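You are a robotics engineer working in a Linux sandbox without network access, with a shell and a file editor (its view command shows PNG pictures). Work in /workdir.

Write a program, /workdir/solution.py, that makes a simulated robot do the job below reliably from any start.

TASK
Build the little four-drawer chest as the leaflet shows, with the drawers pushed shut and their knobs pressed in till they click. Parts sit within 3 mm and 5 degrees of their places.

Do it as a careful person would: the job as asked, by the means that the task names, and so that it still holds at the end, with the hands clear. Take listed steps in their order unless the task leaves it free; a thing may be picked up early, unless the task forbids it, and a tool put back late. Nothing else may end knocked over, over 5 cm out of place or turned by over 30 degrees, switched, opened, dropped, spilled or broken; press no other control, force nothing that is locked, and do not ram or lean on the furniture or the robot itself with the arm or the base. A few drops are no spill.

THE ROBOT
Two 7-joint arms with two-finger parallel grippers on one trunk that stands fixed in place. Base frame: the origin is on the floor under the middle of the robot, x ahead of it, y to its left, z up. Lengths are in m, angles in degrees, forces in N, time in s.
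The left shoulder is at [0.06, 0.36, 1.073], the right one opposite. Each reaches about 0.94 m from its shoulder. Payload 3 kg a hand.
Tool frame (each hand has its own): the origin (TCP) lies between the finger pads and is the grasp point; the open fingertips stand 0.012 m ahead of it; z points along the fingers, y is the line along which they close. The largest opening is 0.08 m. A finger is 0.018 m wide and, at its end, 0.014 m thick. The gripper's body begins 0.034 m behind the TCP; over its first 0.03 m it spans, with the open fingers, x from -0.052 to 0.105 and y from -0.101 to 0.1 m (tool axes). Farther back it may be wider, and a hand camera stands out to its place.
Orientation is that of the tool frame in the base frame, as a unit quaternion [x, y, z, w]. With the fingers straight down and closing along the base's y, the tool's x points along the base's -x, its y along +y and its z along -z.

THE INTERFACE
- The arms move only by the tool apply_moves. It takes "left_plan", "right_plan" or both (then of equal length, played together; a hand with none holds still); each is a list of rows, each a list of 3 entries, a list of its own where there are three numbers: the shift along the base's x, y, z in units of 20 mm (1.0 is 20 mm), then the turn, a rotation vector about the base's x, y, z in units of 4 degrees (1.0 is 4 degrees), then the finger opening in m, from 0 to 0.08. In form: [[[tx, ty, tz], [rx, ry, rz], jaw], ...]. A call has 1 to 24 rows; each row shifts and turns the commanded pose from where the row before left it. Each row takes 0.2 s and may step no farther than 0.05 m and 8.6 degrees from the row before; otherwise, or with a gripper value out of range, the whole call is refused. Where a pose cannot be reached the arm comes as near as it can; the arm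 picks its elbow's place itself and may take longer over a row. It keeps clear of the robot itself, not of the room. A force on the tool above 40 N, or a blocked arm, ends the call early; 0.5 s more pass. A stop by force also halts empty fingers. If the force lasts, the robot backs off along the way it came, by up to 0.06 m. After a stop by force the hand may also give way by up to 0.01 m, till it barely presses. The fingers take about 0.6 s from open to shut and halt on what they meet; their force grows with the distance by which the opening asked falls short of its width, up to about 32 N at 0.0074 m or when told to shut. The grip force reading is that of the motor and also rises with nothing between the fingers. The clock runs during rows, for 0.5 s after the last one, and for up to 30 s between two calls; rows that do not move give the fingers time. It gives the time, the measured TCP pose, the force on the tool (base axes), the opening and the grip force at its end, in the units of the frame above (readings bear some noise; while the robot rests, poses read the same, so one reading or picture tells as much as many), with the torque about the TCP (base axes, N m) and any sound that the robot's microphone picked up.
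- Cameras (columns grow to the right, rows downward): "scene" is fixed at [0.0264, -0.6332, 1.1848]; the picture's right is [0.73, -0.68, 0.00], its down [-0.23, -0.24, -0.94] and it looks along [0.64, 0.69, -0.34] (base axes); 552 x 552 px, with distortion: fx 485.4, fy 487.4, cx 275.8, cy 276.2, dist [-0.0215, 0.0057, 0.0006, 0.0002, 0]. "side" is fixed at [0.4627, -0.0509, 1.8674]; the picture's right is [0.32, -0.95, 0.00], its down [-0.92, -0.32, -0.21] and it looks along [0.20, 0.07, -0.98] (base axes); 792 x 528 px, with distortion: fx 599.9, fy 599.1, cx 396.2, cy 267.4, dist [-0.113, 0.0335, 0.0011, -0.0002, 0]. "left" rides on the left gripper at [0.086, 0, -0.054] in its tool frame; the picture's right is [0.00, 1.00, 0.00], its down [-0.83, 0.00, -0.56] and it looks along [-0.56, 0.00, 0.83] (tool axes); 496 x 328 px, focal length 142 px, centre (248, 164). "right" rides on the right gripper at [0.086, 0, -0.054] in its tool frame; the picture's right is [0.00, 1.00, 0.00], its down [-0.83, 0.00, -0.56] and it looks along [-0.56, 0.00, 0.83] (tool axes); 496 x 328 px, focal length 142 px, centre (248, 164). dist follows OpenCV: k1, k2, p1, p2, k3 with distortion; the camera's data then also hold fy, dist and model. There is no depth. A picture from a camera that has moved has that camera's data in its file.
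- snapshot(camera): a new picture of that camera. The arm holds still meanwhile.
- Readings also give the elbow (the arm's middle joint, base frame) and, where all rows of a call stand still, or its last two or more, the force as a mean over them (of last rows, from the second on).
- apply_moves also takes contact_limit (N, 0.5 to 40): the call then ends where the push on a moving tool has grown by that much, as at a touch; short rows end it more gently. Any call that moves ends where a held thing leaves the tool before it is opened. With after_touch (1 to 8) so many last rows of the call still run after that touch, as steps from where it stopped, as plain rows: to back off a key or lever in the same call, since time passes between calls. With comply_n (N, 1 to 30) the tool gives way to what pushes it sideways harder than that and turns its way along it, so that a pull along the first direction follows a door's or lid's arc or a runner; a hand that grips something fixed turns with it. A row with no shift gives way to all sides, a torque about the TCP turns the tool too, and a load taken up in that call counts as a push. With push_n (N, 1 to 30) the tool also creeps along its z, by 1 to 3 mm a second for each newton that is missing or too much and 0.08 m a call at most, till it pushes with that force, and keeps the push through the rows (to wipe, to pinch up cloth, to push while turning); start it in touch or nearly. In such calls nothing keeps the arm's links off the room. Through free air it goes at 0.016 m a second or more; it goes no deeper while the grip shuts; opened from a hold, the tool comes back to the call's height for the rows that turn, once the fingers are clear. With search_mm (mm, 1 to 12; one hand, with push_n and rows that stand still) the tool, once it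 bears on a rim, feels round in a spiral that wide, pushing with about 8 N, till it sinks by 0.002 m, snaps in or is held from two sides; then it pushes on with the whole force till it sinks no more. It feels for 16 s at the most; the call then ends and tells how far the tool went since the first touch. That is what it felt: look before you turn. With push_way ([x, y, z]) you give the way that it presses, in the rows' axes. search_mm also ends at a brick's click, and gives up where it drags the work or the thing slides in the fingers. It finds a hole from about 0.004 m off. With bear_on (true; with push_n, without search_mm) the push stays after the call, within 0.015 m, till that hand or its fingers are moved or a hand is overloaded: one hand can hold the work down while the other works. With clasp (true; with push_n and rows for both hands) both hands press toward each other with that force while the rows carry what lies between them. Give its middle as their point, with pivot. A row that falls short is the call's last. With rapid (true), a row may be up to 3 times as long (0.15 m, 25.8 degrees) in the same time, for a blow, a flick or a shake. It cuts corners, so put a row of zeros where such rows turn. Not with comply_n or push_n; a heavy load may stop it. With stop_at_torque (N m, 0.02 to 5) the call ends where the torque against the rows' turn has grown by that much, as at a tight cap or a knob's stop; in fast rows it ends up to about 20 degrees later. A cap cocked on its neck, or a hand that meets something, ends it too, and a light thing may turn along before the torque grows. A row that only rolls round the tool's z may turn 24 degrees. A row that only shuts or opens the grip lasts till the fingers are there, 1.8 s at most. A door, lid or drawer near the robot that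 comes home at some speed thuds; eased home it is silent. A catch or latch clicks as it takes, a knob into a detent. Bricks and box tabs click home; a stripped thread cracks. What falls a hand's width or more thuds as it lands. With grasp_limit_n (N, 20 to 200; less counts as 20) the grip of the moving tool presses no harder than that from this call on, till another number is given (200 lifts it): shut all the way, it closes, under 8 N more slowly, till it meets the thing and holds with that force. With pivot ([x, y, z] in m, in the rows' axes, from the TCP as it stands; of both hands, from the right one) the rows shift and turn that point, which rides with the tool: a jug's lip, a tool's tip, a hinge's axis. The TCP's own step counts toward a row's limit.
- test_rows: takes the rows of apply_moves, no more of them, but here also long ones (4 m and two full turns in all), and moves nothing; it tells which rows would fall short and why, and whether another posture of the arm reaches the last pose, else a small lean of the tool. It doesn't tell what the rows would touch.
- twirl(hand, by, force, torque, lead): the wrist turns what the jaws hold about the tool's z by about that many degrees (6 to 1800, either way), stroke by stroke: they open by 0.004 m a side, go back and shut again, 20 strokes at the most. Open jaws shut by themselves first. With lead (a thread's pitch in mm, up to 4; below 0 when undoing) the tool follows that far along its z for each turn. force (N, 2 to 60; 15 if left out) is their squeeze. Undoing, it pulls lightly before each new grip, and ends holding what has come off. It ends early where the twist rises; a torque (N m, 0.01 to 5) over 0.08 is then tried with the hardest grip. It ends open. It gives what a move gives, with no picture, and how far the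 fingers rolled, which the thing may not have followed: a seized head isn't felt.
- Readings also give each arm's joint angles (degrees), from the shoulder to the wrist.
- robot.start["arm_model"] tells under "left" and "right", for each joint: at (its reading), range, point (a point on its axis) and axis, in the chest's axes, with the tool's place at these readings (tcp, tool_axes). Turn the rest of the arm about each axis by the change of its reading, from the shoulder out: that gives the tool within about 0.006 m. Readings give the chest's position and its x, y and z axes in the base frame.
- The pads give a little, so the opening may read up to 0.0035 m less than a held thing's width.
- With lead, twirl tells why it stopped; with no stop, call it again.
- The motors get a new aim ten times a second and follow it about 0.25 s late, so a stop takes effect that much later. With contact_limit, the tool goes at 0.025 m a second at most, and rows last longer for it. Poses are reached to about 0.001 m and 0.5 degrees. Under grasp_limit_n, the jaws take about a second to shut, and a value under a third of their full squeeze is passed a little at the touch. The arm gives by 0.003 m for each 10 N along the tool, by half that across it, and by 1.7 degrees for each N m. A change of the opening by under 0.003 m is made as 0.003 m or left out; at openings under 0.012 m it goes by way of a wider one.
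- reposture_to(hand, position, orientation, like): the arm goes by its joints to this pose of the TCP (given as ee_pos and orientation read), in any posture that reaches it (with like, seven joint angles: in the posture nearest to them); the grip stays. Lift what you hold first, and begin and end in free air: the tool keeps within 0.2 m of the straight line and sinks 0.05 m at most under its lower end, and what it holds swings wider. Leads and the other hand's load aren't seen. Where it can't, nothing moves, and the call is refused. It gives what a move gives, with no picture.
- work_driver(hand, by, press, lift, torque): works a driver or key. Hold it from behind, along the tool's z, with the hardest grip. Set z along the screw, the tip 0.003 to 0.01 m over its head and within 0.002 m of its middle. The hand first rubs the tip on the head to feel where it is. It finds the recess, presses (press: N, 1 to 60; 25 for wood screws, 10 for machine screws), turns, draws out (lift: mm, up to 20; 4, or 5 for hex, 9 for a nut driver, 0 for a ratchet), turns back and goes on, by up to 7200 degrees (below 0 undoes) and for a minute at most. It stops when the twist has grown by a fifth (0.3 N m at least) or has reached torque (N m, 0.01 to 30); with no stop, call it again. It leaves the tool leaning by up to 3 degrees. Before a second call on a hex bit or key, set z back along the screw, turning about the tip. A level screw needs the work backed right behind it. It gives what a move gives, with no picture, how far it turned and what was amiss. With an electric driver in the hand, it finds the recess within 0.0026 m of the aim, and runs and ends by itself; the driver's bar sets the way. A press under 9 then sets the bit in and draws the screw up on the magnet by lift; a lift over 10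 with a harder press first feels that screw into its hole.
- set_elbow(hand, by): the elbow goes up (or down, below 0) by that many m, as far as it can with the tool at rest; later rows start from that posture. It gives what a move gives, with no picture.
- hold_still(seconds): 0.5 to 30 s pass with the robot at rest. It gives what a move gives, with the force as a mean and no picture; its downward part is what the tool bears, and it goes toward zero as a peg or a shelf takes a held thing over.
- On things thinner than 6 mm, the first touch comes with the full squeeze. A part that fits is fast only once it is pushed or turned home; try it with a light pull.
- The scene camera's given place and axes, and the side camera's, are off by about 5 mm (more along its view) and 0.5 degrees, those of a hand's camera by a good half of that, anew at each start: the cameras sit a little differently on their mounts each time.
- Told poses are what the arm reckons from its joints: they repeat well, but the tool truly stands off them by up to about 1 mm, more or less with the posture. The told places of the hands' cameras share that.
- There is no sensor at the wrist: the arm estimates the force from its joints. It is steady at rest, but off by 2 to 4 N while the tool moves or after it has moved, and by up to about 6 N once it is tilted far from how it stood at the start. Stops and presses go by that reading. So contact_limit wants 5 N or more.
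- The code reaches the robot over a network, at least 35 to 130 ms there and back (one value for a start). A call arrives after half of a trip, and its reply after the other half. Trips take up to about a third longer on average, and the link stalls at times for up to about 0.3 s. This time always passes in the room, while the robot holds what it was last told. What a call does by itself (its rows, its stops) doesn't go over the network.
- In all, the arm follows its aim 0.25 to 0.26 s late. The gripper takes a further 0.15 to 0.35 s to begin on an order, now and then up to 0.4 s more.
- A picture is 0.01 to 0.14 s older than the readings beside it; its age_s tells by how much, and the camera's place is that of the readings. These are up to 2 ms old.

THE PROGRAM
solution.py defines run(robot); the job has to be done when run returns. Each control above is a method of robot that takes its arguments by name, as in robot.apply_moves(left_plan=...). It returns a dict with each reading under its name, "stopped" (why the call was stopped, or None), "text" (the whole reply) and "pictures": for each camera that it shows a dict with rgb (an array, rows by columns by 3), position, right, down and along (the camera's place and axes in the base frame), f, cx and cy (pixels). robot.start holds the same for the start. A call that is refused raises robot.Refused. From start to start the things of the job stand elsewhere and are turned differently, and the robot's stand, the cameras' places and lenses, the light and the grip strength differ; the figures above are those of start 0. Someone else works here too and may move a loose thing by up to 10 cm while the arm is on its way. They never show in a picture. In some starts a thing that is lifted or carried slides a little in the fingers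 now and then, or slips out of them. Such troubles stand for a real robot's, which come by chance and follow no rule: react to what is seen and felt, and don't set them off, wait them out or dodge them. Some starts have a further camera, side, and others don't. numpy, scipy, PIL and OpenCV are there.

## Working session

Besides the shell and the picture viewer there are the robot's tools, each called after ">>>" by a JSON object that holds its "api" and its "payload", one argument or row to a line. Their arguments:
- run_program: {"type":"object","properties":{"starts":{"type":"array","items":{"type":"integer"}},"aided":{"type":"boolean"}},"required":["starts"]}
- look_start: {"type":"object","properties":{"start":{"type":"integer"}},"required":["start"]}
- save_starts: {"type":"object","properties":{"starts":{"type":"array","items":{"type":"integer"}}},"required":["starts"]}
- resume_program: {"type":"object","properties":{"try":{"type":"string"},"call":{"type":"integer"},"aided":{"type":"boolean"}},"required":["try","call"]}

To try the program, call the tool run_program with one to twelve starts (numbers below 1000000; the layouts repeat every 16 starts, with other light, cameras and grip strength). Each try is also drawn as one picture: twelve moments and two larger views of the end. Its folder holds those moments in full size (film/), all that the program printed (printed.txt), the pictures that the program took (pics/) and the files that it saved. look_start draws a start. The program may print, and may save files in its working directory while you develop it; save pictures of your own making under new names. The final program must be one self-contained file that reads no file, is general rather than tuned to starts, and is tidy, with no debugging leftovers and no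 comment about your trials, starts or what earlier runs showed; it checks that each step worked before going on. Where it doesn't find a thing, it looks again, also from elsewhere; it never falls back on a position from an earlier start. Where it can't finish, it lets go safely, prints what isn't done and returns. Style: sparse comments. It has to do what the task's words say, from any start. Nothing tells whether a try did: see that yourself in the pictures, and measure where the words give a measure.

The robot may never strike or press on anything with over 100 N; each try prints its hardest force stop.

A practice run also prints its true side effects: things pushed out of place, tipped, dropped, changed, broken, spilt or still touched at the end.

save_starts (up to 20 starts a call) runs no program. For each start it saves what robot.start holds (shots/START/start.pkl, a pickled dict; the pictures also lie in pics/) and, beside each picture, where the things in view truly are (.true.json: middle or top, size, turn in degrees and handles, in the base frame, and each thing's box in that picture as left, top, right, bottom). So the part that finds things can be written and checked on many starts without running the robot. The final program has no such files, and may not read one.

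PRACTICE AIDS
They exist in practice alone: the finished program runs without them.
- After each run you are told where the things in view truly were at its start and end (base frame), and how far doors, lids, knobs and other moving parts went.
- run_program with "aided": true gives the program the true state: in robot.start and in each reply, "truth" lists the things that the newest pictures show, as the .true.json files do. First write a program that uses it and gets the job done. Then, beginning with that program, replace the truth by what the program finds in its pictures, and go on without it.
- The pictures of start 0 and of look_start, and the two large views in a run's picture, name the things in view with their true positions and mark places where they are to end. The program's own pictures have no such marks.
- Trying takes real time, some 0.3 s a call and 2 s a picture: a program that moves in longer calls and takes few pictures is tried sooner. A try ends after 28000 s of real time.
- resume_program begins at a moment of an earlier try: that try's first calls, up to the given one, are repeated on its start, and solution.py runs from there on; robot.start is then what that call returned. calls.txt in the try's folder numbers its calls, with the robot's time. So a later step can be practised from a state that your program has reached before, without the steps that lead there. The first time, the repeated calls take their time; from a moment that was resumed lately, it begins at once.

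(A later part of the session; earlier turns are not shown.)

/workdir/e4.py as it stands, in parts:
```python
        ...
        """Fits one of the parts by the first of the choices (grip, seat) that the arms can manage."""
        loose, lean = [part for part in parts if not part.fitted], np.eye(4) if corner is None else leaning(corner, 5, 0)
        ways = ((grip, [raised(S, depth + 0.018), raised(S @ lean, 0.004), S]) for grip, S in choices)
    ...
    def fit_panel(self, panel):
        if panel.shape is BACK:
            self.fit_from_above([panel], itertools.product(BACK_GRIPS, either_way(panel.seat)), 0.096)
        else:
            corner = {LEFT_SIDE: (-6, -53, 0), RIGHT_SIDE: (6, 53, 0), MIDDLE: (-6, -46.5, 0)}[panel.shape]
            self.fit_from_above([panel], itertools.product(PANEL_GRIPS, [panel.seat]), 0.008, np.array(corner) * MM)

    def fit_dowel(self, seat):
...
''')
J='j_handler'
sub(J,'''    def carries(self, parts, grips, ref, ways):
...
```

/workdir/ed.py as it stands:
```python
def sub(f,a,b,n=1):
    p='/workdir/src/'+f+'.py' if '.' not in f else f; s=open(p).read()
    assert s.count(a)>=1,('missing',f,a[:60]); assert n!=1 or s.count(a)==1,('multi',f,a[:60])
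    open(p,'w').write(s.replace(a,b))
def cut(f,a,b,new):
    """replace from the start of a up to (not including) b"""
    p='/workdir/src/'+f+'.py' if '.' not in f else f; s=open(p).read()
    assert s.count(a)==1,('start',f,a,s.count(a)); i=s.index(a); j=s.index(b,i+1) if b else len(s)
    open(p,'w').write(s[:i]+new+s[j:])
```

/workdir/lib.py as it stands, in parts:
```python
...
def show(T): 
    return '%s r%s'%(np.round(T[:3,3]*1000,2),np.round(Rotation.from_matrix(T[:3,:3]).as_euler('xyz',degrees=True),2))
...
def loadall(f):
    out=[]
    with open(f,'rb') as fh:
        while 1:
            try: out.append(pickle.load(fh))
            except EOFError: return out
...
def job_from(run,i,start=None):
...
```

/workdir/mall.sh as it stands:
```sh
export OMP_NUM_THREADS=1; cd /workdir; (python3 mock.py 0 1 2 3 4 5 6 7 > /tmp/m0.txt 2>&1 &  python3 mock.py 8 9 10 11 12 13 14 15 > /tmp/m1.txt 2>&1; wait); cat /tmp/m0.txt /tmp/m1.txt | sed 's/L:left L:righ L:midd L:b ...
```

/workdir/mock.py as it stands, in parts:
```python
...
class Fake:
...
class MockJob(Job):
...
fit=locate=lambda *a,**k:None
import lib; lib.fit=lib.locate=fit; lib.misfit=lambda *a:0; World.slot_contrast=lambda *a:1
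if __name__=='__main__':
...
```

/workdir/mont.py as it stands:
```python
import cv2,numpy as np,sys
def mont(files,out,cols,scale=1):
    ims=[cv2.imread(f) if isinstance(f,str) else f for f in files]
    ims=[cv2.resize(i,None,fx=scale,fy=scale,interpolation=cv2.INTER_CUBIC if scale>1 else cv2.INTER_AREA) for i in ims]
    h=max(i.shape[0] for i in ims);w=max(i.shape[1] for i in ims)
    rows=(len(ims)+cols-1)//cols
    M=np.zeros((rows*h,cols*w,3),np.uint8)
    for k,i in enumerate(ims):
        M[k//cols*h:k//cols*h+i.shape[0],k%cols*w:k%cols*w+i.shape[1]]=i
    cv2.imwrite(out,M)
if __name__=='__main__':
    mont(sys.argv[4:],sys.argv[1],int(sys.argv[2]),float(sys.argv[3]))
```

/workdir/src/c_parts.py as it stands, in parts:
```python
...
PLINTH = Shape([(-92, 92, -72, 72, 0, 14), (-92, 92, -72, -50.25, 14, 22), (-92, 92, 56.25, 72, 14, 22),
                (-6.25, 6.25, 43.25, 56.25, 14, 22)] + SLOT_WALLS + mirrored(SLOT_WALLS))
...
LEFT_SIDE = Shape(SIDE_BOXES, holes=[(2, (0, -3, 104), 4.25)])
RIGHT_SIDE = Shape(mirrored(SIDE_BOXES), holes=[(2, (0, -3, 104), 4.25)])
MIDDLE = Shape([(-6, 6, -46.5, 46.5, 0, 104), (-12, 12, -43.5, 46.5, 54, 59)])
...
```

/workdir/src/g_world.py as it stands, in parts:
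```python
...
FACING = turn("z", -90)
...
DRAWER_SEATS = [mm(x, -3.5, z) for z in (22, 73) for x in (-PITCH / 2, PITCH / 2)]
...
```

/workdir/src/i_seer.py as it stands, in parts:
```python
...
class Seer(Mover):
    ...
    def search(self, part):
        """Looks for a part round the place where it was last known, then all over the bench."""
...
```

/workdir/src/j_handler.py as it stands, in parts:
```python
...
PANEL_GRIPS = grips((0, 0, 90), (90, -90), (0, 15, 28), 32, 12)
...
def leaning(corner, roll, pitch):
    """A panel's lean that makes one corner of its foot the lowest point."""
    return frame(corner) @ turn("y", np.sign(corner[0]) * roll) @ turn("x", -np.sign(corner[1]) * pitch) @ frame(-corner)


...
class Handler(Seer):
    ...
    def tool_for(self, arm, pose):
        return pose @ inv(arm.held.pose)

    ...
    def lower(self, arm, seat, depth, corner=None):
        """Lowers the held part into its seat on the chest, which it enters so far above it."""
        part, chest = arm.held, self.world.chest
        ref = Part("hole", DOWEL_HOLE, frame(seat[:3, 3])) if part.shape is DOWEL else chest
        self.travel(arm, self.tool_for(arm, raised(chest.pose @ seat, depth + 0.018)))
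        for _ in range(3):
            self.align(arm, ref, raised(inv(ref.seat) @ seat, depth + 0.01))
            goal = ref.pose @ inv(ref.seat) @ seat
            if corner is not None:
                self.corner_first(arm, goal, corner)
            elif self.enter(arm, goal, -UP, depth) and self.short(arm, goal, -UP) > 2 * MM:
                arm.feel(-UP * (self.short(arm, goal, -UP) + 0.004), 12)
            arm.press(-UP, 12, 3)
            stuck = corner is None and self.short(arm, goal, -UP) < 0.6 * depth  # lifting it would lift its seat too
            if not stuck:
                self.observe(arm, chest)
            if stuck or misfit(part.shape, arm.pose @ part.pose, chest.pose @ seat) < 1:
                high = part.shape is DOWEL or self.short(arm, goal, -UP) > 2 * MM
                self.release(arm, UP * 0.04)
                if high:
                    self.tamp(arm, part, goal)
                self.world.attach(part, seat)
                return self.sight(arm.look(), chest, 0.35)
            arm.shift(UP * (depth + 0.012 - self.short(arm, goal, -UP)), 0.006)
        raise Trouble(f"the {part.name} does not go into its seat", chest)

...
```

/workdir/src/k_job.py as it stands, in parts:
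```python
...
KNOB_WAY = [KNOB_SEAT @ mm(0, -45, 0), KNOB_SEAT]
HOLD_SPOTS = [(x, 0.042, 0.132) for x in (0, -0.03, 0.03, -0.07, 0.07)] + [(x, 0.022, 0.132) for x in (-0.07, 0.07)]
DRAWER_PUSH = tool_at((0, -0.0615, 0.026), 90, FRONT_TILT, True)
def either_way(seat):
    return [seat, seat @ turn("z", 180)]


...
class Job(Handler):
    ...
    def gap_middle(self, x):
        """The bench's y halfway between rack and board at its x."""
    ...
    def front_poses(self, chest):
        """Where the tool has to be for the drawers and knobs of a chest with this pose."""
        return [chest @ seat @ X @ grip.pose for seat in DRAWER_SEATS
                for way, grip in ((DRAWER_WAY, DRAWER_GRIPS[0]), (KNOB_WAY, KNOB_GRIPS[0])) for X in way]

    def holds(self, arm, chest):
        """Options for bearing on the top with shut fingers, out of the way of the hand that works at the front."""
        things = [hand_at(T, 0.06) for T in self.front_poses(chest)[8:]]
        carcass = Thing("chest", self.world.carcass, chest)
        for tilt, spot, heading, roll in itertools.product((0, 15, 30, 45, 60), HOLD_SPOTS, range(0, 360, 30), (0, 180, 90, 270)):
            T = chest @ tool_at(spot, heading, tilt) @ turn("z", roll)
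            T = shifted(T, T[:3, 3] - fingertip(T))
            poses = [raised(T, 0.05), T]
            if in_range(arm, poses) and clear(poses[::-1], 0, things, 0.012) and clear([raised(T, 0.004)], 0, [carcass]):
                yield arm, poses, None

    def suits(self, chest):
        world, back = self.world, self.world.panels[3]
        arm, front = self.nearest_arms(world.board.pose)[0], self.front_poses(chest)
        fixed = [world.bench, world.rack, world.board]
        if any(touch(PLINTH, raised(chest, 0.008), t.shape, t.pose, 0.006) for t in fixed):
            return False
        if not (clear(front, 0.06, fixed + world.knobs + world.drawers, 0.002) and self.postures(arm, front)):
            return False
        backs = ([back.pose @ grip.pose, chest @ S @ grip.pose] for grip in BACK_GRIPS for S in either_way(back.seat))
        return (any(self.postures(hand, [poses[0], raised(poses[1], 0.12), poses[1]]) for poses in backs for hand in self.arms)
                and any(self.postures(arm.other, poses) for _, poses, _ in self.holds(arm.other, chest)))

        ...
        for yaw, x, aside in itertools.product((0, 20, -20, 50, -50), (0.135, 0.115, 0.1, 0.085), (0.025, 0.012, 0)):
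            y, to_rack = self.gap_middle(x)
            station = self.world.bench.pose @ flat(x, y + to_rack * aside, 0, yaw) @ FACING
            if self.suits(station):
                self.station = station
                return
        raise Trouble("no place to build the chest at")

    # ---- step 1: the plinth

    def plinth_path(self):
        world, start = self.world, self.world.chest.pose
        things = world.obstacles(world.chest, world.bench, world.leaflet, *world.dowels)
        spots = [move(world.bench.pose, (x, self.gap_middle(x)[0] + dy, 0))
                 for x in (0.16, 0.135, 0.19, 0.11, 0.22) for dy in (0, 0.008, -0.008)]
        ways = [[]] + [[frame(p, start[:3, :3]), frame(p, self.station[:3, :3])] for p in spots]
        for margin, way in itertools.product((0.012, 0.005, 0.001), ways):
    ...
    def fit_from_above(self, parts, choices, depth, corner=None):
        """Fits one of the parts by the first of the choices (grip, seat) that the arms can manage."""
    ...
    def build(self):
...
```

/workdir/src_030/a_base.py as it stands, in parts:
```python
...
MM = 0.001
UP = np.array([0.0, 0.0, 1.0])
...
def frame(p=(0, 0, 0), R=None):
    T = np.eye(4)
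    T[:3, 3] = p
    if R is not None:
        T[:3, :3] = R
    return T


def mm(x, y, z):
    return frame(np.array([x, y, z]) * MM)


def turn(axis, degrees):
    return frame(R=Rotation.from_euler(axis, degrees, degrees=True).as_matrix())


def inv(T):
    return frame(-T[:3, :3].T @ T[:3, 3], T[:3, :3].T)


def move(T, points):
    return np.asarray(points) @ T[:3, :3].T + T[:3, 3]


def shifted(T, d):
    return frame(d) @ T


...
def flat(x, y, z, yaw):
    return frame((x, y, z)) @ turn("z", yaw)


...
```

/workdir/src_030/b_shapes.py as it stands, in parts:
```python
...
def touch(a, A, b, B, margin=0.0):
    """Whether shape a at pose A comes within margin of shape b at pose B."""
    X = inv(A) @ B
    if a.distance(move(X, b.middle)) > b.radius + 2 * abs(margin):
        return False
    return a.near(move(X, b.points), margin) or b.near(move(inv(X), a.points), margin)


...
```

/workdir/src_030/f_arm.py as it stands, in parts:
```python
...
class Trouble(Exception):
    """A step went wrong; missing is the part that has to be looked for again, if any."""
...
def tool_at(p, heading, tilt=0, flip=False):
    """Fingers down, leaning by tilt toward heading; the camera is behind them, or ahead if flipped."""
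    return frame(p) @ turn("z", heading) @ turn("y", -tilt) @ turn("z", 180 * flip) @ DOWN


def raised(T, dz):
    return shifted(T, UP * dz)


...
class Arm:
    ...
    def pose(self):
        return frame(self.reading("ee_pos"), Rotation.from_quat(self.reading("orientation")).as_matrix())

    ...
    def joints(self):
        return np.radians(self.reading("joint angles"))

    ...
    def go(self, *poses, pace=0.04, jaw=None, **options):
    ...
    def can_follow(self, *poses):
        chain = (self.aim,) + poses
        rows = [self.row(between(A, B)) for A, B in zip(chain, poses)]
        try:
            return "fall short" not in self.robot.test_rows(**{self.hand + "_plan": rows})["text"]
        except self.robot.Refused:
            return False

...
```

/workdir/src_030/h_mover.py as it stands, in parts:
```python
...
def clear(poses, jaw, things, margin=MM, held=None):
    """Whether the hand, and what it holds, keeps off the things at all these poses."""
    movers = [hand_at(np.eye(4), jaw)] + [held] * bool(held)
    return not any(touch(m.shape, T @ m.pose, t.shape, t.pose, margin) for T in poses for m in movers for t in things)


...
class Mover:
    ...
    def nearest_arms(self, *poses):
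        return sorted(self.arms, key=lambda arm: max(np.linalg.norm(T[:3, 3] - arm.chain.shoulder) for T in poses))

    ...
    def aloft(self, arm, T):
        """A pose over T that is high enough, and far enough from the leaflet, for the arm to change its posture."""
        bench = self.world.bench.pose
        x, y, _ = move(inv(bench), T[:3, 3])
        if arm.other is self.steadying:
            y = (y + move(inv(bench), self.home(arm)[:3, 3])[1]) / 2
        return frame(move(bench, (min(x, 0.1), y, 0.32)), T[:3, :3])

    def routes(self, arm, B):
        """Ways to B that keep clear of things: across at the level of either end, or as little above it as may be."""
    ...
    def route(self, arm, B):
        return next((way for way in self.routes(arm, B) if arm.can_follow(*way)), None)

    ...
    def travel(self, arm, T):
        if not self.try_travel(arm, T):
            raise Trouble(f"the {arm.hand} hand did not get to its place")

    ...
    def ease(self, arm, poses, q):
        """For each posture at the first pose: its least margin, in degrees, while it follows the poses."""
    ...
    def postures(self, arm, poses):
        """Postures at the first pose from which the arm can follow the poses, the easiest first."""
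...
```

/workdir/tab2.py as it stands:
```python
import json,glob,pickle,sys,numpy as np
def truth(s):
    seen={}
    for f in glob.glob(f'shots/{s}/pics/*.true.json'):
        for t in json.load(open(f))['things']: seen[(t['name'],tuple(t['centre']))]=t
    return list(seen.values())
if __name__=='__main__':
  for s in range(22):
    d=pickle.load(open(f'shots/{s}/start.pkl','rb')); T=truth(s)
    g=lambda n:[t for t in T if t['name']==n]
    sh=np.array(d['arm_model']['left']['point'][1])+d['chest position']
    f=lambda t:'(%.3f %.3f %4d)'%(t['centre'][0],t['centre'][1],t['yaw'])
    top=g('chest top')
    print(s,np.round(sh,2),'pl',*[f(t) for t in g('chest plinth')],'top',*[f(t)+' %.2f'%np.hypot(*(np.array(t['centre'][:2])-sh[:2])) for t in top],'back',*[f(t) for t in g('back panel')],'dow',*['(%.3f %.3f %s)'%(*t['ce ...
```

```bash
cd /workdir; python3 - <<'E'
from ed import *
sub('k_job','''            corner = {LEFT_SIDE: (-6, -53, 0), RIGHT_SIDE: (6, 53, 0), MIDDLE: (-6, -46.5, 0)}[panel.shape]
            self.fit_from_above([panel], itertools.product(PANEL_GRIPS, [panel.seat]), 0.008, np.array(corner) * MM)
''','''            seat = self.world.chest.pose @ panel.seat
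            side = np.sign(move(inv(seat), self.nearest_arms(panel.pose, seat)[0].chain.shoulder)[0])
            corner = np.array([side * 6 * MM, panel.shape.low[1], 0])
            self.fit_from_above([panel], itertools.product(PANEL_GRIPS, [panel.seat]), 0.008, corner)
''')
sub('k_job','leaning(corner, 5, 0)','leaning(corner, 5, 1.5)')
sub('j_handler','''        self.travel(arm, self.tool_for(arm, raised(chest.pose @ seat, depth + 0.018)))
        for _ in range(3):
''','''        above = raised(seat, depth + 0.018)
        self.travel(arm, self.tool_for(arm, chest.pose @ above))
        for _ in range(3):
''')
sub('j_handler','''        raise Trouble(f"the {part.name} does not go into its seat", chest)''','''        arm.go(self.tool_for(arm, chest.pose @ above), pace=0.008)
        raise Trouble(f"the {part.name} does not go into its seat", chest)''')
cut('k_job','    def suits(self','    # ---- step 1','''    def worth(self, chest):
        """In how many ways, up to five, the chest could be held there; 0 if it could not be built there."""
        world, back = self.world, self.world.panels[3]
        arm, front = self.nearest_arms(world.board.pose)[0], self.front_poses(chest)
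        fixed = [world.bench, world.rack, world.board]
        if any(touch(PLINTH, raised(chest, 0.008), t.shape, t.pose, 0.006) for t in fixed):
            return 0
        if not (clear(front, 0.06, fixed + world.knobs + world.drawers, 0.002) and self.postures(arm, front)):
            return 0
        backs = ([back.pose @ grip.pose, raised(chest @ S @ grip.pose, 0.12), chest @ S @ grip.pose]
                 for grip in BACK_GRIPS for S in either_way(back.seat))
        if not any(self.postures(hand, poses) for poses in backs for hand in self.arms):
            return 0
        holds = (1 for _, poses, _ in self.holds(arm.other, chest) if self.postures(arm.other, poses))
        return sum(itertools.islice(holds, 5))

    def choose_station(self):
        best = 0
        for yaw, x, aside in itertools.product((0, 20, -20, 50, -50), (0.135, 0.115, 0.1, 0.085), (0.025, 0.012, 0)):
            y, to_rack = self.gap_middle(x)
            station = self.world.bench.pose @ flat(x, y + to_rack * aside, 0, yaw) @ FACING
            if best < 5 and (worth := self.worth(station)) > best:
                best, self.station = worth, station
        if not best:
            raise Trouble("no place to build the chest at")

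''')
sub('k_job','''HOLD_SPOTS = [(x, 0.042, 0.132) for x in (0, -0.03, 0.03, -0.07, 0.07)] + [(x, 0.022, 0.132) for x in (-0.07, 0.07)]''','''HOLD_SPOTS = [(x, 42, 132) for x in (0, -30, 30)] + [(x, y, 132) for y in (42, 28, 14) for x in (-71, 71)]''')
sub('k_job','''        for tilt, spot, heading, roll in itertools.product((0, 15, 30, 45, 60), HOLD_SPOTS, range(0, 360, 30), (0, 180, 90, 270)):
            T = chest @ tool_at(spot, heading, tilt) @ turn("z", roll)
''','''        for tilt, spot, heading, roll in itertools.product(range(0, 76, 15), HOLD_SPOTS, range(0, 360, 30), (0, 180, 90, 270)):
            T = chest @ mm(*spot) @ tool_at((0, 0, 0), heading, tilt) @ turn("z", roll)
''')
E
grep -n "self.low\|self.high" src/b_shapes.py; cat > t13.py <<'E'
from lib import *
import time
j=job_from('033_start17',0); W=j.world
arm=j.nearest_arms(W.board.pose)[1]
print(j.worth(W.chest.pose))
W.panels[3].pose=W.rack.pose@W.panels[3].home
t=time.time(); j.choose_station(); print(time.time()-t,show(inv(W.bench.pose)@j.station),j.worth(j.station))
for _,p,_ in j.holds(arm,j.station):
    q=j.postures(arm,p)
    if q: print(show(inv(j.station)@p[1]),np.degrees(q[0]).round())
E
python3 t13.py 2>&1 | tail -20
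```

```text
24:        self.low, self.high = self.points.min(0), self.points.max(0)
27:        self.middle, self.radius = (self.low + self.high) / 2, np.linalg.norm(self.high - self.low) / 2
59:        p = points[((points > self.low - margin) & (points < self.high + margin)).all(1)][:, None]
64:        return np.linalg.norm(points - np.clip(points, self.low, self.high), axis=-1)
Traceback (most recent call last):
  File "/workdir/t13.py", line 5, in <module>
    print(j.worth(W.chest.pose))
          ~~~~~~~^^^^^^^^^^^^^^
  File "<string>", line 1669, in worth
  File "<string>", line 1669, in <genexpr>
  File "<string>", line 1667, in <genexpr>
ValueError: matmul: Input operand 0 does not have enough dimensions (has 0, gufunc core with signature (n?,k),(k,m?)->(n?,m?) requires 1)
```

```bash
cd /workdir; sed -i 's/^print(j.worth(W.chest.pose))//; s/^t=time.time(); j.choose/print(j.worth(W.chest.pose)); t=time.time(); j.choose/' t13.py; python3 t13.py 2>&1 | tail -20; sed -i 's/lib.misfit=lambda \*a:0;/lib.misfit=lambda *a:0;/' mock.py; sh mall.sh
```

```text
1
7.305138349533081 [100.     4.98   0.  ] r[  0.   0. -70.] 5
[-69.71  42.74 151.02] r[135.   0. 120.] [  47.   60.    0.   56.   48.   36. -161.]
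[-69.52  14.   151.02] r[135.   0.  90.] [  42.   70.    2.   36.   45.   67. -179.]
[-69.52  14.   151.02] r[-135.   -0.  -90.] [42. 70.  1. 36. 46. 67.  1.]
[-74.02  40.26 150.76] r[120.   0. 120.] [  42.   58.    8.   63.   73.   30. -188.]
[-74.02  26.26 150.76] r[120.   0. 120.] [  41.   55.   10.   68.   75.   29. -192.]
[-74.49  14.   150.76] r[120.   0.  90.] [  38.   67.    6.   44.   60.   65. -191.]
[-79.22  14.   149.22] r[105.   0.  90.] [  35.   70.    8.   45.   74.   70. -201.]
== 0 stroke(39) PANELS L:dowe t0 L:dowe t20 L:top H R:draw* R:draw R:draw R:draw down H R:draw    !short right [ 676.62 -195.78 1090.  ] r[178.87 -46.98   2.6 ] [-80. -59.  87. 123.  91.  34. 119.]
   !short right [ 679.52 -194.    845.  ] r[180. -47.  -0.] [-103.  -59.  124.  112.  137.   13.   99.]
R:knob* R:knob R:knob R:knob down H R:knob | sim 652 real 17
== 1 station(100 8 20) 8.2s R:dowe* t0 down stroke(27) R:left R:righ R:midd R:back R:dowe t0 R:dowe t0 R:top hold(-65 45 t30) R:draw R:draw down hold(-65 45 t30) R:draw* R:draw down hold(-65 45 t30) R:draw* R:draw down hold(-65 45 t30) R:draw    !short right [ 412.77 -546.81 1090.  ] r[178.87 -46.98 -42.4 ] [-81. -82.  65. 165.  88.  47. 119.]
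   !short right [ 413.92 -546.15  845.  ] r[-180.  -47.  -45.] [-103.  -61.  111.  155.  157.   24.   99.]
TROUBLE no way to shut the drawer | sim 604 real 34
== 2 R:dowe t20 down R:dowe t0 down stroke(38) L:left* L:righ L:midd L:back R:dowe t0 R:dowe t0 L:top H R:draw R:draw R:draw R:draw* down H R:draw KNOBS down H R:knob | sim 730 real 24
== 3 R:dowe t20 down stroke(36) stroke(13) PANELS L:dowe t0 L:dowe t0 L:top H R:draw* R:draw R:draw R:draw* down H R:draw KNOBS* | sim 650 real 21
== 4 R:dowe t0 down stroke(46) PANELS R:dowe t0 L:dowe t20 L:top H R:draw R:draw R:draw* R:draw down H R:draw R:knob R:knob R:knob* R:knob down H R:knob | sim 704 real 13
== 5 L:dowe t0 down L:dowe t0 down stroke(51) PANELS L:dowe t0 L:dowe t0 L:top H R:draw R:draw R:draw R:draw* down H R:draw* R:knob R:knob R:knob* R:knob down H R:knob | sim 717 real 24
== 6 stroke(12) PANELS L:dowe t0 L:dowe t0 L:top H R:draw* R:draw R:draw* R:draw* down H R:draw* R:knob R:knob R:knob* R:knob down H R:knob* | sim 641 real 19
== 7 L:dowe t0 down stroke(11) PANELS L:dowe t0 L:dowe t0 L:top H R:draw* R:draw R:draw R:draw down H R:draw* KNOBS* | sim 627 real 11
== 8 L:dowe t0 down stroke(11) stroke(8) PANELS L:dowe t0 L:dowe t36 L:top H R:draw* R:draw R:draw R:draw down H R:draw* KNOBS down H R:knob* | sim 669 real 17
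== 9 R:dowe t0 down stroke(20) stroke(12) PANELS L:dowe t0 L:dowe t0 L:top H R:draw R:draw R:draw R:draw down H R:draw KNOBS* | sim 634 real 17
== 10 L:dowe t20 down stroke(24) PANELS L:dowe t0 L:dowe t0 L:top H R:draw R:draw R:draw R:draw down H R:draw KNOBS* | sim 619 real 20
== 11 L:dowe t0 down stroke(21) stroke(13) PANELS L:dowe t0 L:dowe t20 L:top H R:draw* R:draw R:draw R:draw* down H R:draw KNOBS* | sim 630 real 25
== 12 L:dowe t20 down stroke(19) L:left L:righ L:midd R:back L:dowe t0 L:dowe t20 L:top H R:draw* R:draw* R:draw* down H R:draw R:draw down H R:draw* R:knob R:knob* R:knob down H R:knob R:knob down H R:knob* | sim 812 real 25
== 13 L:dowe t0 down R:dowe t0 down stroke(33) PANELS L:dowe t0 R:dowe t0 L:top H R:draw R:draw R:draw R:draw* down H R:draw KNOBS* | sim 678 real 16
== 14 R:dowe t0 down R:dowe t0 down stroke(10) PANELS L:dowe t0 R:dowe t0 L:top H R:draw R:draw R:draw* R:draw* down H R:draw R:knob R:knob R:knob* R:knob down H R:knob | sim 717 real 26
== 15 R:dowe t0 down R:dowe t0 down stroke(12) stroke(5) PANELS R:dowe t0 R:dowe t0 L:top H R:draw* R:draw R:draw R:draw* R:knob R:knob down H R:knob* R:knob down H R:knob* R:knob down H R:knob* | sim 776 real 20
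```

```bash
cd /workdir; python3 tv.py 033_start26 747 830 all | grep -v "^# test" | cut -c1-130 | head -50
```

```text
747.3 r n5 [618.5 74.7 844.9] r[-179.6 -46.9 2.4] F[-1.2 -1.3 0.7] w297 
# # fit_knob
748.9 r set_e n0 {hand: right, by: 0.25} [618.6 75.3 845.6] r[-179.6 -46.8 2.4] F[-1.1 -2.6 1.4] w297 right hand out of reach, app
750.7 l n5 [728.3 112.2 922.8] r[179.8 -0.5 2.8] F[0.7 1.4 -1.9] w000 
756.2 l n24 [504.1 286.2 1088.4] r[179.8 0.1 127.2] F[2.9 1.6 -1.5] w000 
758.6 l n9 [409.8 359.5 1088.7] r[-179.7 0.1 179.9] F[1.5 -0.3 -0.6] w000 
# noroute r [655.8 -68.7 819.5] r[180 -0 -90.3]
# noroute r [655.8 -83.5 819.5] r[180 15 -90.3]
761.0 r n8 [618 75.5 1059.3] r[-179.6 -46.8 2.4] F[-2.7 -2 0.9] w297 
763.5 r repos n0 {hand: right} [644.7 -68.4 1058] r[-179.8 -0.1 -90.4] F[-1.2 0.9 0.6] w297 
766.6 r n10 [656 -68.7 819.8] r[179.7 0.2 -90.2] F[-1.9 0.5 0.1] w380 
#S v111 knob m0.74 [656.3 -72.7 756.5] r[-89] T[-0.3 -0.3 1.5]
768.5 r n5 [656.7 -72.5 787.6] r[179.8 0.1 -89] F[-1.5 0.5 -0.4] w380 
#S v112 knob m0.68 [655.7 -72.6 756.5] r[-88.7] T[0.3 -0.4 1.5]
770.3 r n5 {cl: 6} [655 -72.4 764.7] r[179.8 0.1 -89] F[-1.4 -1 0.1] w380 
771.5 r n1 [655.1 -72.3 764.8] r[179.8 0.1 -89] F[-1.6 -0.8 0.4] w254 
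772.5 r n2 [655.1 -72.3 764.8] r[179.8 0.1 -89] F[-1.5 -0.8 0.5] w254 
774.1 r n5 [655.4 -72.8 776.9] r[179.8 0.1 -89] F[-0.9 1.2 -0.6] w254 
776.3 r n7 [655 -142.8 782.9] r[179.9 0.1 -89.7] F[-2.6 -0.3 0.6] w254 
#H v113 knob m0.39 off [0.3 -0 -0.3] r[0] T[-0.4 0.5 1.8]
778.1 r n5 [655.5 -143.3 774.8] r[-179.9 -0.2 -90.1] F[-2.1 -0.7 1.6] w254 
779.6 r n4 {cl: 5} [655.8 -143.5 765.3] r[-180 -0.2 -90.1] F[-1.8 -1.9 1.8] w254 TOUCH4
780.8 r n1 [655.2 -142.9 765.1] r[-179.9 -0.2 -90.1] F[-1.7 -1.7 0.6] w383 
781.6 r n1 [655.2 -142.9 765.2] r[-179.9 -0.2 -90.1] F[-1.8 -1.4 0.6] w383 
783.0 r n4 [655.4 -143 805.4] r[-180 -0.2 -90.1] F[-0.9 -0.4 0.5] w383 
#S v114 knob m0.74 [655.1 -145 756.4] r[-87.4] T[-0.1 -0 1.6]
788.8 r n24 [410.4 -360.9 1088.8] r[179.9 -0 179.7] F[0 0.3 0.4] w383 
789.6 r n1 [410.4 -360.9 1088.8] r[-179.9 -0.1 179.7] F[-0.4 0.4 0.5] w383 
795.3 l n24 [713.3 122.1 1089.1] r[-180 0.1 9.5] F[1.7 2 0.9] w000 
797.9 l n10 [725.9 112.5 933.3] r[-180 0.2 2.7] F[3 1.2 -0.1] w000 
#S v115 plinth m0.39 [709.7 122.1 739.2] r[-89.3] T[8.3 -1.1 0.8]
# TROUBLE the chest has been moved
799.9 l n2 [751.1 122.6 934.3] r[-179.8 -0.2 0.8] F[1 2.3 -0.2] w000 
#S v116 plinth m0.80 [717.7 121.7 739] r[-83.4] T[0.3 -0.7 1]
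# TROUBLE the chest has been moved
802.2 l n3 [759.5 126.5 933.7] r[-179.9 -0 6.7] F[0.3 2.1 0.5] w000 
#S v117 plinth m0.83 [717.6 121.5 738.8] r[-83.3] T[0.4 -0.5 1.2]
804.5 l n6 [759.3 126.2 892] r[-179.9 -0 6.5] F[2.3 1 0.4] w000 
805.8 l n3 {cl: 6} [759.5 126.1 883.3] r[-179.9 -0 6.5] F[1.1 1.3 1.1] w000 TOUCH3
807.2 l n4 {p: 26, bear_on: True} [760.3 125.4 883.3] r[179.9 -0.2 6.5] F[-4.5 3 25.2] w000 
809.4 r n3 [410.1 -360.6 1059] r[-179.9 0 179.7] F[-1.8 -0.3 0.2] w383 
812.4 r repos n0 {hand: right} [585.1 -254.2 1058.6] r[180 -47 2.6] F[-1 -2.2 0.8] w383 
816.3 r n15 [585.5 -148.9 822.5] r[180 -47.1 2.6] F[-2.1 -1.1 0.8] w304 
#S v118 knob m0.68 [655.5 -145.1 756.4] r[-87.4] T[-0.5 0.1 1.6]
818.3 r n6 [623.4 -146.4 787.2] r[180 -47.1 2.6] F[-1.3 -3.3 0.3] w304 
#S v119 knob m0.67 [657.4 -147.2 756.4] r[-86.4] T[-2.4 2.2 1.6]
819.3 r n1 [624.7 -148.8 787.8] r[180 -47.2 3.8] F[-1.3 -1.4 0.7] w304 
#S v120 knob m0.59 [657.2 -147.6 756.4] r[-86.4] T[-2.2 2.6 1.6]
821.4 r n6 {cl: 6} [646.4 -148.1 767.2] r[179.9 -47.1 3.7] F[-2 -1.7 1.6] w304 
822.6 r n1 [645.8 -148.3 767.5] r[179.9 -47.2 3.7] F[-2.2 -1.8 0.9] w168 
```

```bash
cd /workdir; sed -i '/def attempt(s,step,\*a): step(\*a)/d' mock.py; python3 mock.py 1 | cut -c1-900; grep -n "sight v1\(0[5-9]\|1[0-5]\) plinth" runs/033_start26/trace.txt | cut -c1-120; sed -n '/^def refine/,/^def [a-z]*(/p' src/d_vision*.py
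```

```text
== 1 station(100 8 20) 9.9s R:dowe* t0 down stroke(27) R:left R:righ R:midd R:back R:dowe t0 R:dowe t0 R:top hold(-65 45 t30) R:draw R:draw down hold(-65 45 t30) R:draw* R:draw down hold(-65 45 t30) R:draw* R:draw down hold(-65 45 t30) R:draw    !short right [ 412.77 -546.81 1090.  ] r[178.87 -46.98 -42.4 ] [-81. -82.  65. 165.  88.  47. 119.]
   !short right [ 413.92 -546.15  845.  ] r[-180.  -47.  -45.] [-103.  -61.  111.  155.  157.   24.   99.]
trouble: no way to shut the drawer
trouble: no way to shut the drawer
trouble: no way to shut the drawer
trouble: no way to shut the drawer
trouble: no way to shut the drawer
trouble: no way to shut the drawer
trouble: no way to shut the drawer
TROUBLE no way to shut the drawer | sim 609 real 34
478:# sight v108 plinth m0.61 [684.3 111.5 739.3] r[  0.    0.  -87.3] TRUE[-1.3  0.5  0.7]
481:# sight v109 plinth m0.58 [684.1 111.1 739. ] r[  0.    0.  -87.3] TRUE[-1.1  0.9  1. ]
484:# sight v110 plinth m0.62 [684.1 111.5 739.2] r[  0.    0.  -87.3] TRUE[-1.1  0.5  0.8]
522:# sight v115 plinth m0.39 [709.7 122.1 739.2] r[ -0.    0.  -89.3] TRUE[ 8.3 -1.1  0.8]
def refine(view, thing, near, spreads, scene):
    """Fits the thing where it is thought to be; a pose within one of the spreads has to match clearly better."""
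    before = thing.pose
    outcomes = [(best_fit([view], thing, [before], near, scene), 0, thing.pose)]
    for spread in spreads:
        if max(match for match, *_ in outcomes) < 0.85:
            thing.pose = before
            starts = guesses([view], thing, spread, scene)
            outcomes.append((best_fit([view], thing, starts, near, scene), 0.05 + 0.05 * len(outcomes), thing.pose))
    thing.match, _, thing.pose = max(outcomes, key=lambda o: o[0] - o[1])
    return thing.match


def calibrate_on_fingers(view):
    """Sets the camera's place on its hand from where the fingertips show in the picture."""
    wires = [np.add(line, (0, view.jaw / 2 / MM, 0)) * (1, side, 1) for line in FINGER_LINES for side in (-1, 1)]
    fingers, bare = Thing("fingers", Shape(wires=wires), np.eye(4), view.eye.hand), copy.copy(view)
    bare.fingers = view.fingers[:0]
    starts = guesses([bare], fingers, sigmas(9, 9, 9, 0, 0, 0), tries=8000)
    if best_fit([bare], fingers, starts, sigmas(3, 3, 3, 0, 0, 0)) > 0.4:
        view.eye.pose = inv(fingers.pose) @ view.eye.pose
    return fingers.match


# ---------------------------------------------------------------- searching the bench

class Chart:
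    """Views laid onto level planes over a stretch (x0, x1, y0, y1) of a frame."""

    def __init__(self, views, origin, stretch, cell=2 * MM, scene=()):
        self.views, self.origin, self.cell, self.scene = views, origin, cell, scene
        self.corner = np.array([stretch[0], stretch[2]])
        self.size = (int((stretch[1] - stretch[0]) / cell) // 4 * 4, int((stretch[3] - stretch[2]) / cell) // 4 * 4)
        self.layers = {}

    def points(self, cells, z):
        cells = np.reshape(cells, (-1, 2))
        return move(self.origin, np.c_[self.corner + cells * self.cell, np.full(len(cells), z)])

    def laid(self, view, z, image=None):
        """The view's picture on the plane, and per cell a weight that grows with its sharpness."""
        c = move(inv(view.camera), self.points([(0, 1), (1, 0), (0, 0)], z))
        lens = np.array([[view.f, 0, view.centre[0]], [0, view.f, view.centre[1]], [0, 0, 1]])
        picture = cv2.warpPerspective(view.rgb if image is None else image, lens @ (c - [c[2], c[2], 0 * c[2]]).T,
                                      self.size[::-1], flags=cv2.INTER_LINEAR | cv2.WARP_INVERSE_MAP)
        coarse = np.mgrid[1.5:self.size[0]:4, 1.5:self.size[1]:4].transpose(1, 2, 0)
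        points = self.points(coarse, z)
        ray = view.camera[:3, 3] - points
        weight = view.sees(points, self.scene, 8) * (np.maximum(ray[:, 2], 0) / (ray ** 2).sum(1)) ** 3
        return picture, cv2.resize(weight.reshape(coarse.shape[:2]).astype(np.float32), self.size[::-1])

    def blend(self, z, feature, floor=10.0):
        total = count = 0
        for view in self.views:
            picture, weight = self.laid(view, z)
            total, count = total + feature(picture) * weight[..., None], count + weight[..., None]
        return total / (count + floor)

    def spectrum(self, z):
        level = int(round(z / (2 * MM)))
        if level not in self.layers:
            edges = cv2.GaussianBlur(self.blend(level * 2 * MM, edge_map), (0, 0), 0.7)
            self.layers[level] = fft.fft2(-edges[..., 0] + 1j * edges[..., 1], self.padded)
        return self.layers[level]

    @property
    def padded(self):
        return tuple(fft.next_fast_len(n + 60) for n in self.size)

    def scan(self, shape, rest, yaws, count):
        """The best places (score, pose) for a shape that lies as rest tells, by its upper edges."""
        eye = move(inv(rest), UP * 10)
        points, tangents, outward, _ = shape.outline(eye)
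        keep = ~shape.hides(eye, points + 2e-4 * outward) & (np.abs(tangents @ rest[2, :3]) < 0.5)
        keep &= outward @ rest[2, :3] > -0.1
        points, normals = move(rest, points[keep]), tangents[keep] @ rest[:2, :3].T
        bins = np.round((points[:, 2] - points[:, 2].max()) / (7 * MM))
        groups = [bins == b for b in np.unique(bins) if (bins == b).mean() > 0.12]
        spots, angles = points[:, 0] + 1j * points[:, 1], -(normals[:, 0] + 1j * normals[:, 1]) ** 2
        best, best_yaw = np.full(self.size, -1.0), np.zeros(self.size)
        for yaw in yaws:
            spin, product = np.exp(1j * np.radians(yaw)), 0
            for group in groups:
                cells, stamp = spots[group] * spin / self.cell, np.zeros(self.padded, np.complex64)
                np.add.at(stamp, (np.round(cells.real).astype(int), np.round(cells.imag).astype(int)),
                          angles[group] * spin ** 2)
                product = product + self.spectrum(np.median(points[group, 2])) * fft.fft2(stamp).conj()
            score = fft.ifft2(product).real[:self.size[0], :self.size[1]] / sum(g.sum() for g in groups)
            best_yaw[score > best] = yaw
            best = np.maximum(best, score)
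        return [(best[i, j], frame(self.points((i, j), 0)[0], self.origin[:3, :3]) @ turn("z", best_yaw[i, j]) @ rest)
                for i, j in peaks(best, 9, count)]


def peaks(score, width, count):
```

```bash
cd /workdir; python3 - <<'E'
from lib import *
for e in loadall('runs/033_start26/events.pkl'):
    if 108<=e['n']<=116 and e['truth']: print(e['n'],round(e['t']),[(t['name'][-6:],t['centre'],t['yaw']) for t in e['truth'] if t['name'] in('chest plinth','chest top')])
E
cat > t13.py <<'E'
import mock
from lib import *
f=mock.Fake(1); j=mock.MockJob(f); j.n=1
try: j.build()
except Exception as e: print(e)
arm=j.arms[1]; print(show(arm.pose),np.degrees(arm.joints).round(), [p.fitted for p in j.world.drawers])
chest=j.world.chest; seat=DRAWER_SEATS[sum(p.fitted for p in j.world.drawers)-1]
inward, home = chest.pose[:3, 1], chest.pose @ seat @ DRAWER_PUSH
P=[shifted(home, -inward * 0.055), shifted(home, -inward * 0.003)]; print(show(P[0]))
high=j.aloft(arm,P[0]); print(show(high),[np.degrees(q).round() for q in j.postures(arm,[high,raised(P[0],0.07)]+P)],[np.degrees(q).round() for q in j.postures(arm,P)])
print([ (show(w[0]),arm.can_follow(*w),arm.can_follow(*w,P[1])) for w in list(j.routes(arm,P[0]))[:3]], j.ease(arm,[arm.pose]+P,arm.joints[None]))
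here, home = arm.pose, j.home(arm)[:3, 3]
for s in [j.aloft(arm, here), frame(home, here[:3, :3]), frame((home + here[:3, 3]) / 2 + 0.07 * UP, here[:3, :3])]: print(show(s),j.route(arm,s) is not None)
E
python3 t13.py | tail -9 | cut -c1-400
```

```text
108 731 [('plinth', [0.683, 0.112, 0.751], -87.0), ('st top', [0.683, 0.111, 0.877], 93.0)]
108 731 [('plinth', [0.683, 0.112, 0.751], -87.0), ('st top', [0.683, 0.111, 0.877], 93.0)]
109 733 [('plinth', [0.683, 0.112, 0.751], -87.0), ('st top', [0.683, 0.111, 0.877], 93.0)]
109 733 [('plinth', [0.683, 0.112, 0.751], -87.0), ('st top', [0.683, 0.111, 0.877], 93.0)]
110 734 [('plinth', [0.683, 0.112, 0.751], -87.0), ('st top', [0.683, 0.111, 0.877], 93.0)]
110 734 [('plinth', [0.683, 0.112, 0.751], -87.0), ('st top', [0.683, 0.111, 0.877], 93.0)]
111 767 [('plinth', [0.718, 0.121, 0.751], -83.0), ('st top', [0.718, 0.12, 0.877], 97.0)]
112 768 [('plinth', [0.718, 0.121, 0.751], -83.0), ('st top', [0.718, 0.12, 0.877], 97.0)]
113 776 [('plinth', [0.718, 0.121, 0.751], -83.0), ('st top', [0.718, 0.12, 0.877], 97.0)]
114 783 [('plinth', [0.718, 0.121, 0.751], -83.0), ('st top', [0.718, 0.12, 0.877], 97.0)]
115 798 [('plinth', [0.718, 0.121, 0.751], -83.0), ('st top', [0.718, 0.12, 0.877], 97.0)]
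116 800 [('plinth', [0.718, 0.121, 0.751], -83.0), ('st top', [0.718, 0.12, 0.877], 97.0)]
trouble: no way to shut the drawer
no way to shut the drawer
[ 436.03 -330.28  854.75] r[-180.  -47.  -25.] [-70. -55. 111. 153. 160.   9. 103.] [True, True, True, True]
[ 437.85 -331.13  839.  ] r[-180.  -47.  -25.]
[ 336.26 -432.71 1060.  ] r[-180.  -47.  -25.] [] [array([   9.,    2.,    1.,  161., -133.,   34.,  -17.]), array([  40.,    3.,  -30.,  161., -133.,   33.,  -16.])]
[('[ 436.03 -330.28  854.75] r[-180.  -47.  -25.]', True, True), ('[ 436.03 -330.28  854.75] r[-180.  -47.  -25.]', True, True), ('[ 436.03 -330.28  854.75] r[-180.  -47.  -25.]', True, True)] [-27.60996547]
[ 334.69 -431.63 1060.  ] r[-180.  -47.  -25.] True
[ 307.73 -607.36 1090.  ] r[-180.  -47.  -25.] True
[ 371.88 -468.82 1042.38] r[-180.  -47.  -25.] True
```

```bash
cd /workdir; python3 tv.py 033_start26 730 747.5 all | grep -v "^# test" | cut -c1-150; grep -h "bear_on" runs/033_start26/trace.txt | cut -c1-150
```

```text
731.2 r n21 [574.8 73.5 845.1] r[179.6 -47 3.2] F[-0.1 -1 1.4] w165 
#H v108 knob m0.50 off [0.1 0 -0.3] r[-0] T[-1.2 0.1 1.3]
#S v108 plinth m0.61 [684.3 111.5 739.3] r[-87.3] T[-1.3 0.5 0.7]
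732.7 r n1 [581.6 72 846] r[-179.5 -47 2.5] F[-1.5 -1.6 1] w165 
#H v109 knob m0.39 off [-0 -0.1 -0.3] r[0] T[-1.4 -0.2 1.3]
#S v109 plinth m0.58 [684.1 111.1 739] r[-87.3] T[-1.1 0.9 1]
734.3 r n1 [581.5 72.9 845.8] r[-179.8 -46.9 2.8] F[-1.3 -1 0.3] w165 
#H v110 knob m0.38 off [-0 -0.1 -0.3] r[0] T[-1.8 -0.4 1.8]
#S v110 plinth m0.62 [684.1 111.5 739.2] r[-87.3] T[-1.1 0.5 0.8]
736.8 r n6 {cl: 6} [608.8 74.3 845.3] r[-179.8 -46.9 2.8] F[-2.7 -2.1 0.2] w165 
738.3 r n3 {cl: 6} [619.5 75.5 845.1] r[-179.7 -46.7 2.7] F[-2.9 -2.6 1.5] w165 TOUCH3
740.1 r n6 {p: 12} [627.2 75.6 845.4] r[-179.8 -46.6 2.8] F[-6.7 -3.7 2.4] w165 
741.9 r n6 {p: 17} [642.2 76.2 845.3] r[-179.7 -46.6 2.9] F[-6.3 -4.1 1.7] w165 
743.7 r n6 {p: 23} [656.6 78.8 844.9] r[-180 -46.7 3.1] F[-17.4 -4.7 2.2] w168 heard: snap
744.9 r n1 [658.6 76.7 844.9] r[-179.6 -46.8 2.8] F[-15.5 -8.8 2.8] w287 
745.7 r n1 [658.6 76.7 844.9] r[-179.4 -46.8 2.8] F[-15.5 -8.6 2.8] w287 
747.3 r n5 [618.5 74.7 844.9] r[-179.6 -46.9 2.4] F[-1.2 -1.3 0.7] w297 
# # fit_knob
416.3 l apply n4 {'push_n': 26, 'push_way': [-0.0, -0.0, -1.0], 'bear_on': True} [722.2 116.8 883.2] r[179.9  -0.2   2.7] F[-3.2  3.5 26.6] w0.0000  @
602.9 l apply n4 {'push_n': 26, 'push_way': [-0.0, -0.0, -1.0], 'bear_on': True} [725.8 113.2 883.2] r[179.9  -0.2   2.7] F[-5.1  4.2 22.9] w0.0000  @
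807.2 l apply n4 {'push_n': 26, 'push_way': [-0.0, -0.0, -1.0], 'bear_on': True} [760.3 125.4 883.3] r[179.9  -0.2   6.5] F[-4.5  3.  25.2] w0.0000  @
```

```bash
cd /workdir; cat > q7.py <<'E'
import glob,re,sys,numpy as np
for d in sorted(sum((glob.glob('runs/%s_*'%r) for r in sys.argv[1:]),[])):
    try: L=open(d+'/trace.txt').read().split('\n')
    except: continue
    out=[];knob=False;tb=0;last={};rep=0
    for l in L:
        if l.startswith('# # '): knob='knob' in l
        if not l or l[0]=='#': continue
        t=float(l.split()[0]); h=l.split()[1]; p=np.array(re.search(r'\[([-\d. ]+)\] r\[',l).group(1).split(),float); F=np.array(re.search(r'F\[([-\d. ]+)\]',l).group(1).split(),float)
        if ' repos' in l or ' set_e' in l: rep+=1
        if 'bear_on' in l: tb=t; rep=0; out.append('H')
        elif knob and 'push_n' in l: out.append('%ds/r%d p%s %.0fmm %.0fN%s'%(t-tb,rep,re.search(r"push_n': (\d+)",l).group(1),np.linalg.norm(p-last[h]),np.linalg.norm(F[:2]),'*' if 'snap' in l else ''))
        elif knob and 'snap' in l: out.append('%ds*'%(t-tb))
        last[h]=p
    if out: print(d[5:],' | '.join(out))
E
python3 q7.py 026 027 030 033
```

```text
026_start0 H | H | H | 29s/r0 p9 0mm 8N | 33s/r0 p9 1mm 9N | 36s/r0 p9 1mm 7N | 40s/r0 p9 1mm 8N | 44s/r0 p9 1mm 9N | 48s/r0 p9 1mm 11N | 51s* | 79s/r1 p9 0mm 9N | 83s/r1 p9 1mm 10N | 87s/r1 p9 1mm 11N | 90s/r1 p9 0mm 8N | 94s/r1 p9 1mm 11N | 97s* | 121s* | H | 28s/r0 p9 1mm 9N | 32s/r0 p9 6mm 3N | 34s/r0 p12 3mm 11N*
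026_start12 H | H | H | 32s/r1 p9 0mm 8N | 36s/r1 p9 1mm 8N | 40s/r1 p9 1mm 8N | 43s/r1 p9 1mm 9N | 47s/r1 p9 1mm 10N | 51s/r1 p9 1mm 7N | 55s/r1 p9 1mm 11N | 74s/r1 p9 3mm 8N | 81s/r1 p9 1mm 8N | 85s/r1 p9 0mm 8N | 89s/r1 p9 1mm 10N | 93s/r1 p9 1mm 11N | 96s/r1 p9 1mm 10N | 100s/r1 p9 1mm 9N | 104s/r1 p9 0mm 9N | 120s/r1 p9 6mm 4N | 121s/r1 p12 1mm 11N | 123s/r1 p17 3mm 17N | 125s/r1 p23 1mm 25N | 134s/r1 p12 4mm 11N | 136s/r1 p17 1mm 17N | 138s/r1 p23 1mm 22N | 178s/r2 p9 1mm 12N | 182s/r2 p9 0mm 10N | 186s/r2 p9 0mm 9N | 190s/r2 p9 1mm 8N | 193s/r2 p9 0mm 10N | 197s/r2 p9 1mm 8N | 201s/r2 p9 1mm 8N | 220s/r2 p9 3mm 6N | 221s/r2 p12 0mm 12N | 223s/r2 p17 1mm 17N | 225s/r2 p23 2mm 23N | 235s/r2 p9 0mm 11N | 239s/r2 p9 0mm 11N | 242s/r2 p9 1mm 11N | 246s/r2 p9 0mm 10N | 250s/r2 p9 1mm 10N | 253s/r2 p9 1mm 9N | 257s/r2 p9 1mm 9N | 276s/r2 p9 3mm 10N | 283s/r2 p9 0mm 11N | 287s/r2 p9 0mm 10N | 291s/r2 p9 1mm 9N | 295s/r2 p9 0mm 10N | 299s/r2 p9 0mm 9N | 302s/r2 p9 1mm 9N | 306s/r2 p9 0mm 8N | 325s/r2 p9 3mm 8N | 326s/r2 p12 0mm 12N | 328s/r2 p17 0mm 17N | 330s/r2 p23 1mm 24N
027_start12 H | H | H | 27s* | 54s* | 55s/r1 p9 1mm 11N | 59s/r1 p9 1mm 10N | 61s/r1 p9 1mm 11N | 65s/r1 p9 1mm 9N | 69s/r1 p9 2mm 7N | 73s/r1 p9 1mm 10N | 76s/r1 p9 1mm 9N | 79s/r1 p9 2mm 11N | 82s/r1 p9 1mm 9N | 90s/r1 p9 2mm 0N | H | H | 27s/r1 p9 4mm 2N | 29s/r1 p12 2mm 12N* | H | H | H | H | H | H
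027_start14 H | H | H | H | 30s/r0 p12 2mm 11N* | 55s* | 87s* | H | 31s/r1 p12 2mm 12N*
027_start2 H | H | 66s/r2 p12 2mm 12N* | 91s* | 93s/r2 p9 2mm 10N | 96s/r2 p9 1mm 9N | 100s/r2 p9 1mm 11N | 103s/r2 p9 1mm 10N | 107s/r2 p9 1mm 10N | 110s/r2 p9 2mm 7N | 113s/r2 p9 3mm 8N | 116s/r2 p9 3mm 8N | 120s/r2 p9 3mm 11N | 129s/r2 p9 1mm 2N | 155s/r2 p9 6mm 9N* | H | 33s/r0 p9 6mm 8N | 34s/r0 p12 2mm 12N*
027_start5 H | H | 71s/r2 p9 6mm 9N* | 98s* | 133s/r3 p9 7mm 10N* | H | 32s*
027_start7 H | H | H | H | H | H | 65s* | 91s* | 116s* | 150s/r2 p9 6mm 4N | 151s/r2 p12 1mm 11N*
027_start9 H | H | H | 33s* | 34s/r0 p9 2mm 10N | 38s/r0 p9 1mm 10N | 43s/r0 p9 1mm 10N | 46s/r0 p9 2mm 10N | 50s/r0 p9 1mm 11N | 54s/r0 p9 1mm 7N | 58s/r0 p9 1mm 9N | 62s/r0 p9 2mm 9N | 67s/r0 p9 0mm 9N | 79s/r0 p9 1mm 3N | 110s/r0 p9 1mm 10N | 114s/r0 p9 1mm 10N | 118s/r0 p9 0mm 11N | 121s* | 122s/r0 p9 6mm 11N | 126s/r0 p9 0mm 12N | 129s/r0 p9 2mm 12N | 133s/r0 p9 2mm 14N | 136s/r0 p9 1mm 10N | 140s/r0 p9 2mm 13N | 149s/r0 p9 1mm 2N | 177s* | 178s/r0 p9 1mm 9N | 182s/r0 p9 1mm 10N | 186s/r0 p9 0mm 9N | 190s/r0 p9 1mm 10N | 194s/r0 p9 1mm 10N | 198s/r0 p9 1mm 12N | 203s/r0 p9 1mm 13N | 207s/r0 p9 1mm 10N | 210s/r0 p9 1mm 12N | 221s/r0 p9 3mm 4N | 260s*
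030_start19 H | H | 71s* | 99s* | 128s/r0 p12 2mm 14N* | 162s*
030_start20 H | H | 71s* | 106s/r3 p12 3mm 12N* | H | 36s* | H | 31s*
030_start22 H | H | 64s* | 90s/r1 p12 1mm 12N* | 123s* | H | 29s/r1 p9 5mm 6N | 31s/r1 p12 2mm 12N*
033_start24 H | H | 67s/r2 p9 5mm 3N | 69s/r2 p12 2mm 13N* | 96s/r2 p9 1mm 10N | 100s/r2 p9 1mm 10N | 104s/r2 p9 1mm 10N | 107s* | 132s* | H | 28s*
033_start26 H | H | 71s* | 98s* | 137s/r3 p12 8mm 8N | 139s/r3 p17 15mm 8N | 140s/r3 p23 15mm 18N* | H | 31s/r1 p9 5mm 2N | 33s/r1 p12 3mm 11N*
033_start29 H | H | 69s/r0 p9 6mm 8N* | 96s* | 124s* | 157s/r0 p9 0mm 9N | 161s/r0 p9 1mm 11N | 165s/r0 p9 0mm 9N | 169s/r0 p9 0mm 11N | 173s/r0 p9 0mm 8N | 177s/r0 p9 0mm 11N | 181s/r0 p9 5mm 3N | 183s/r0 p12 2mm 12N*
```

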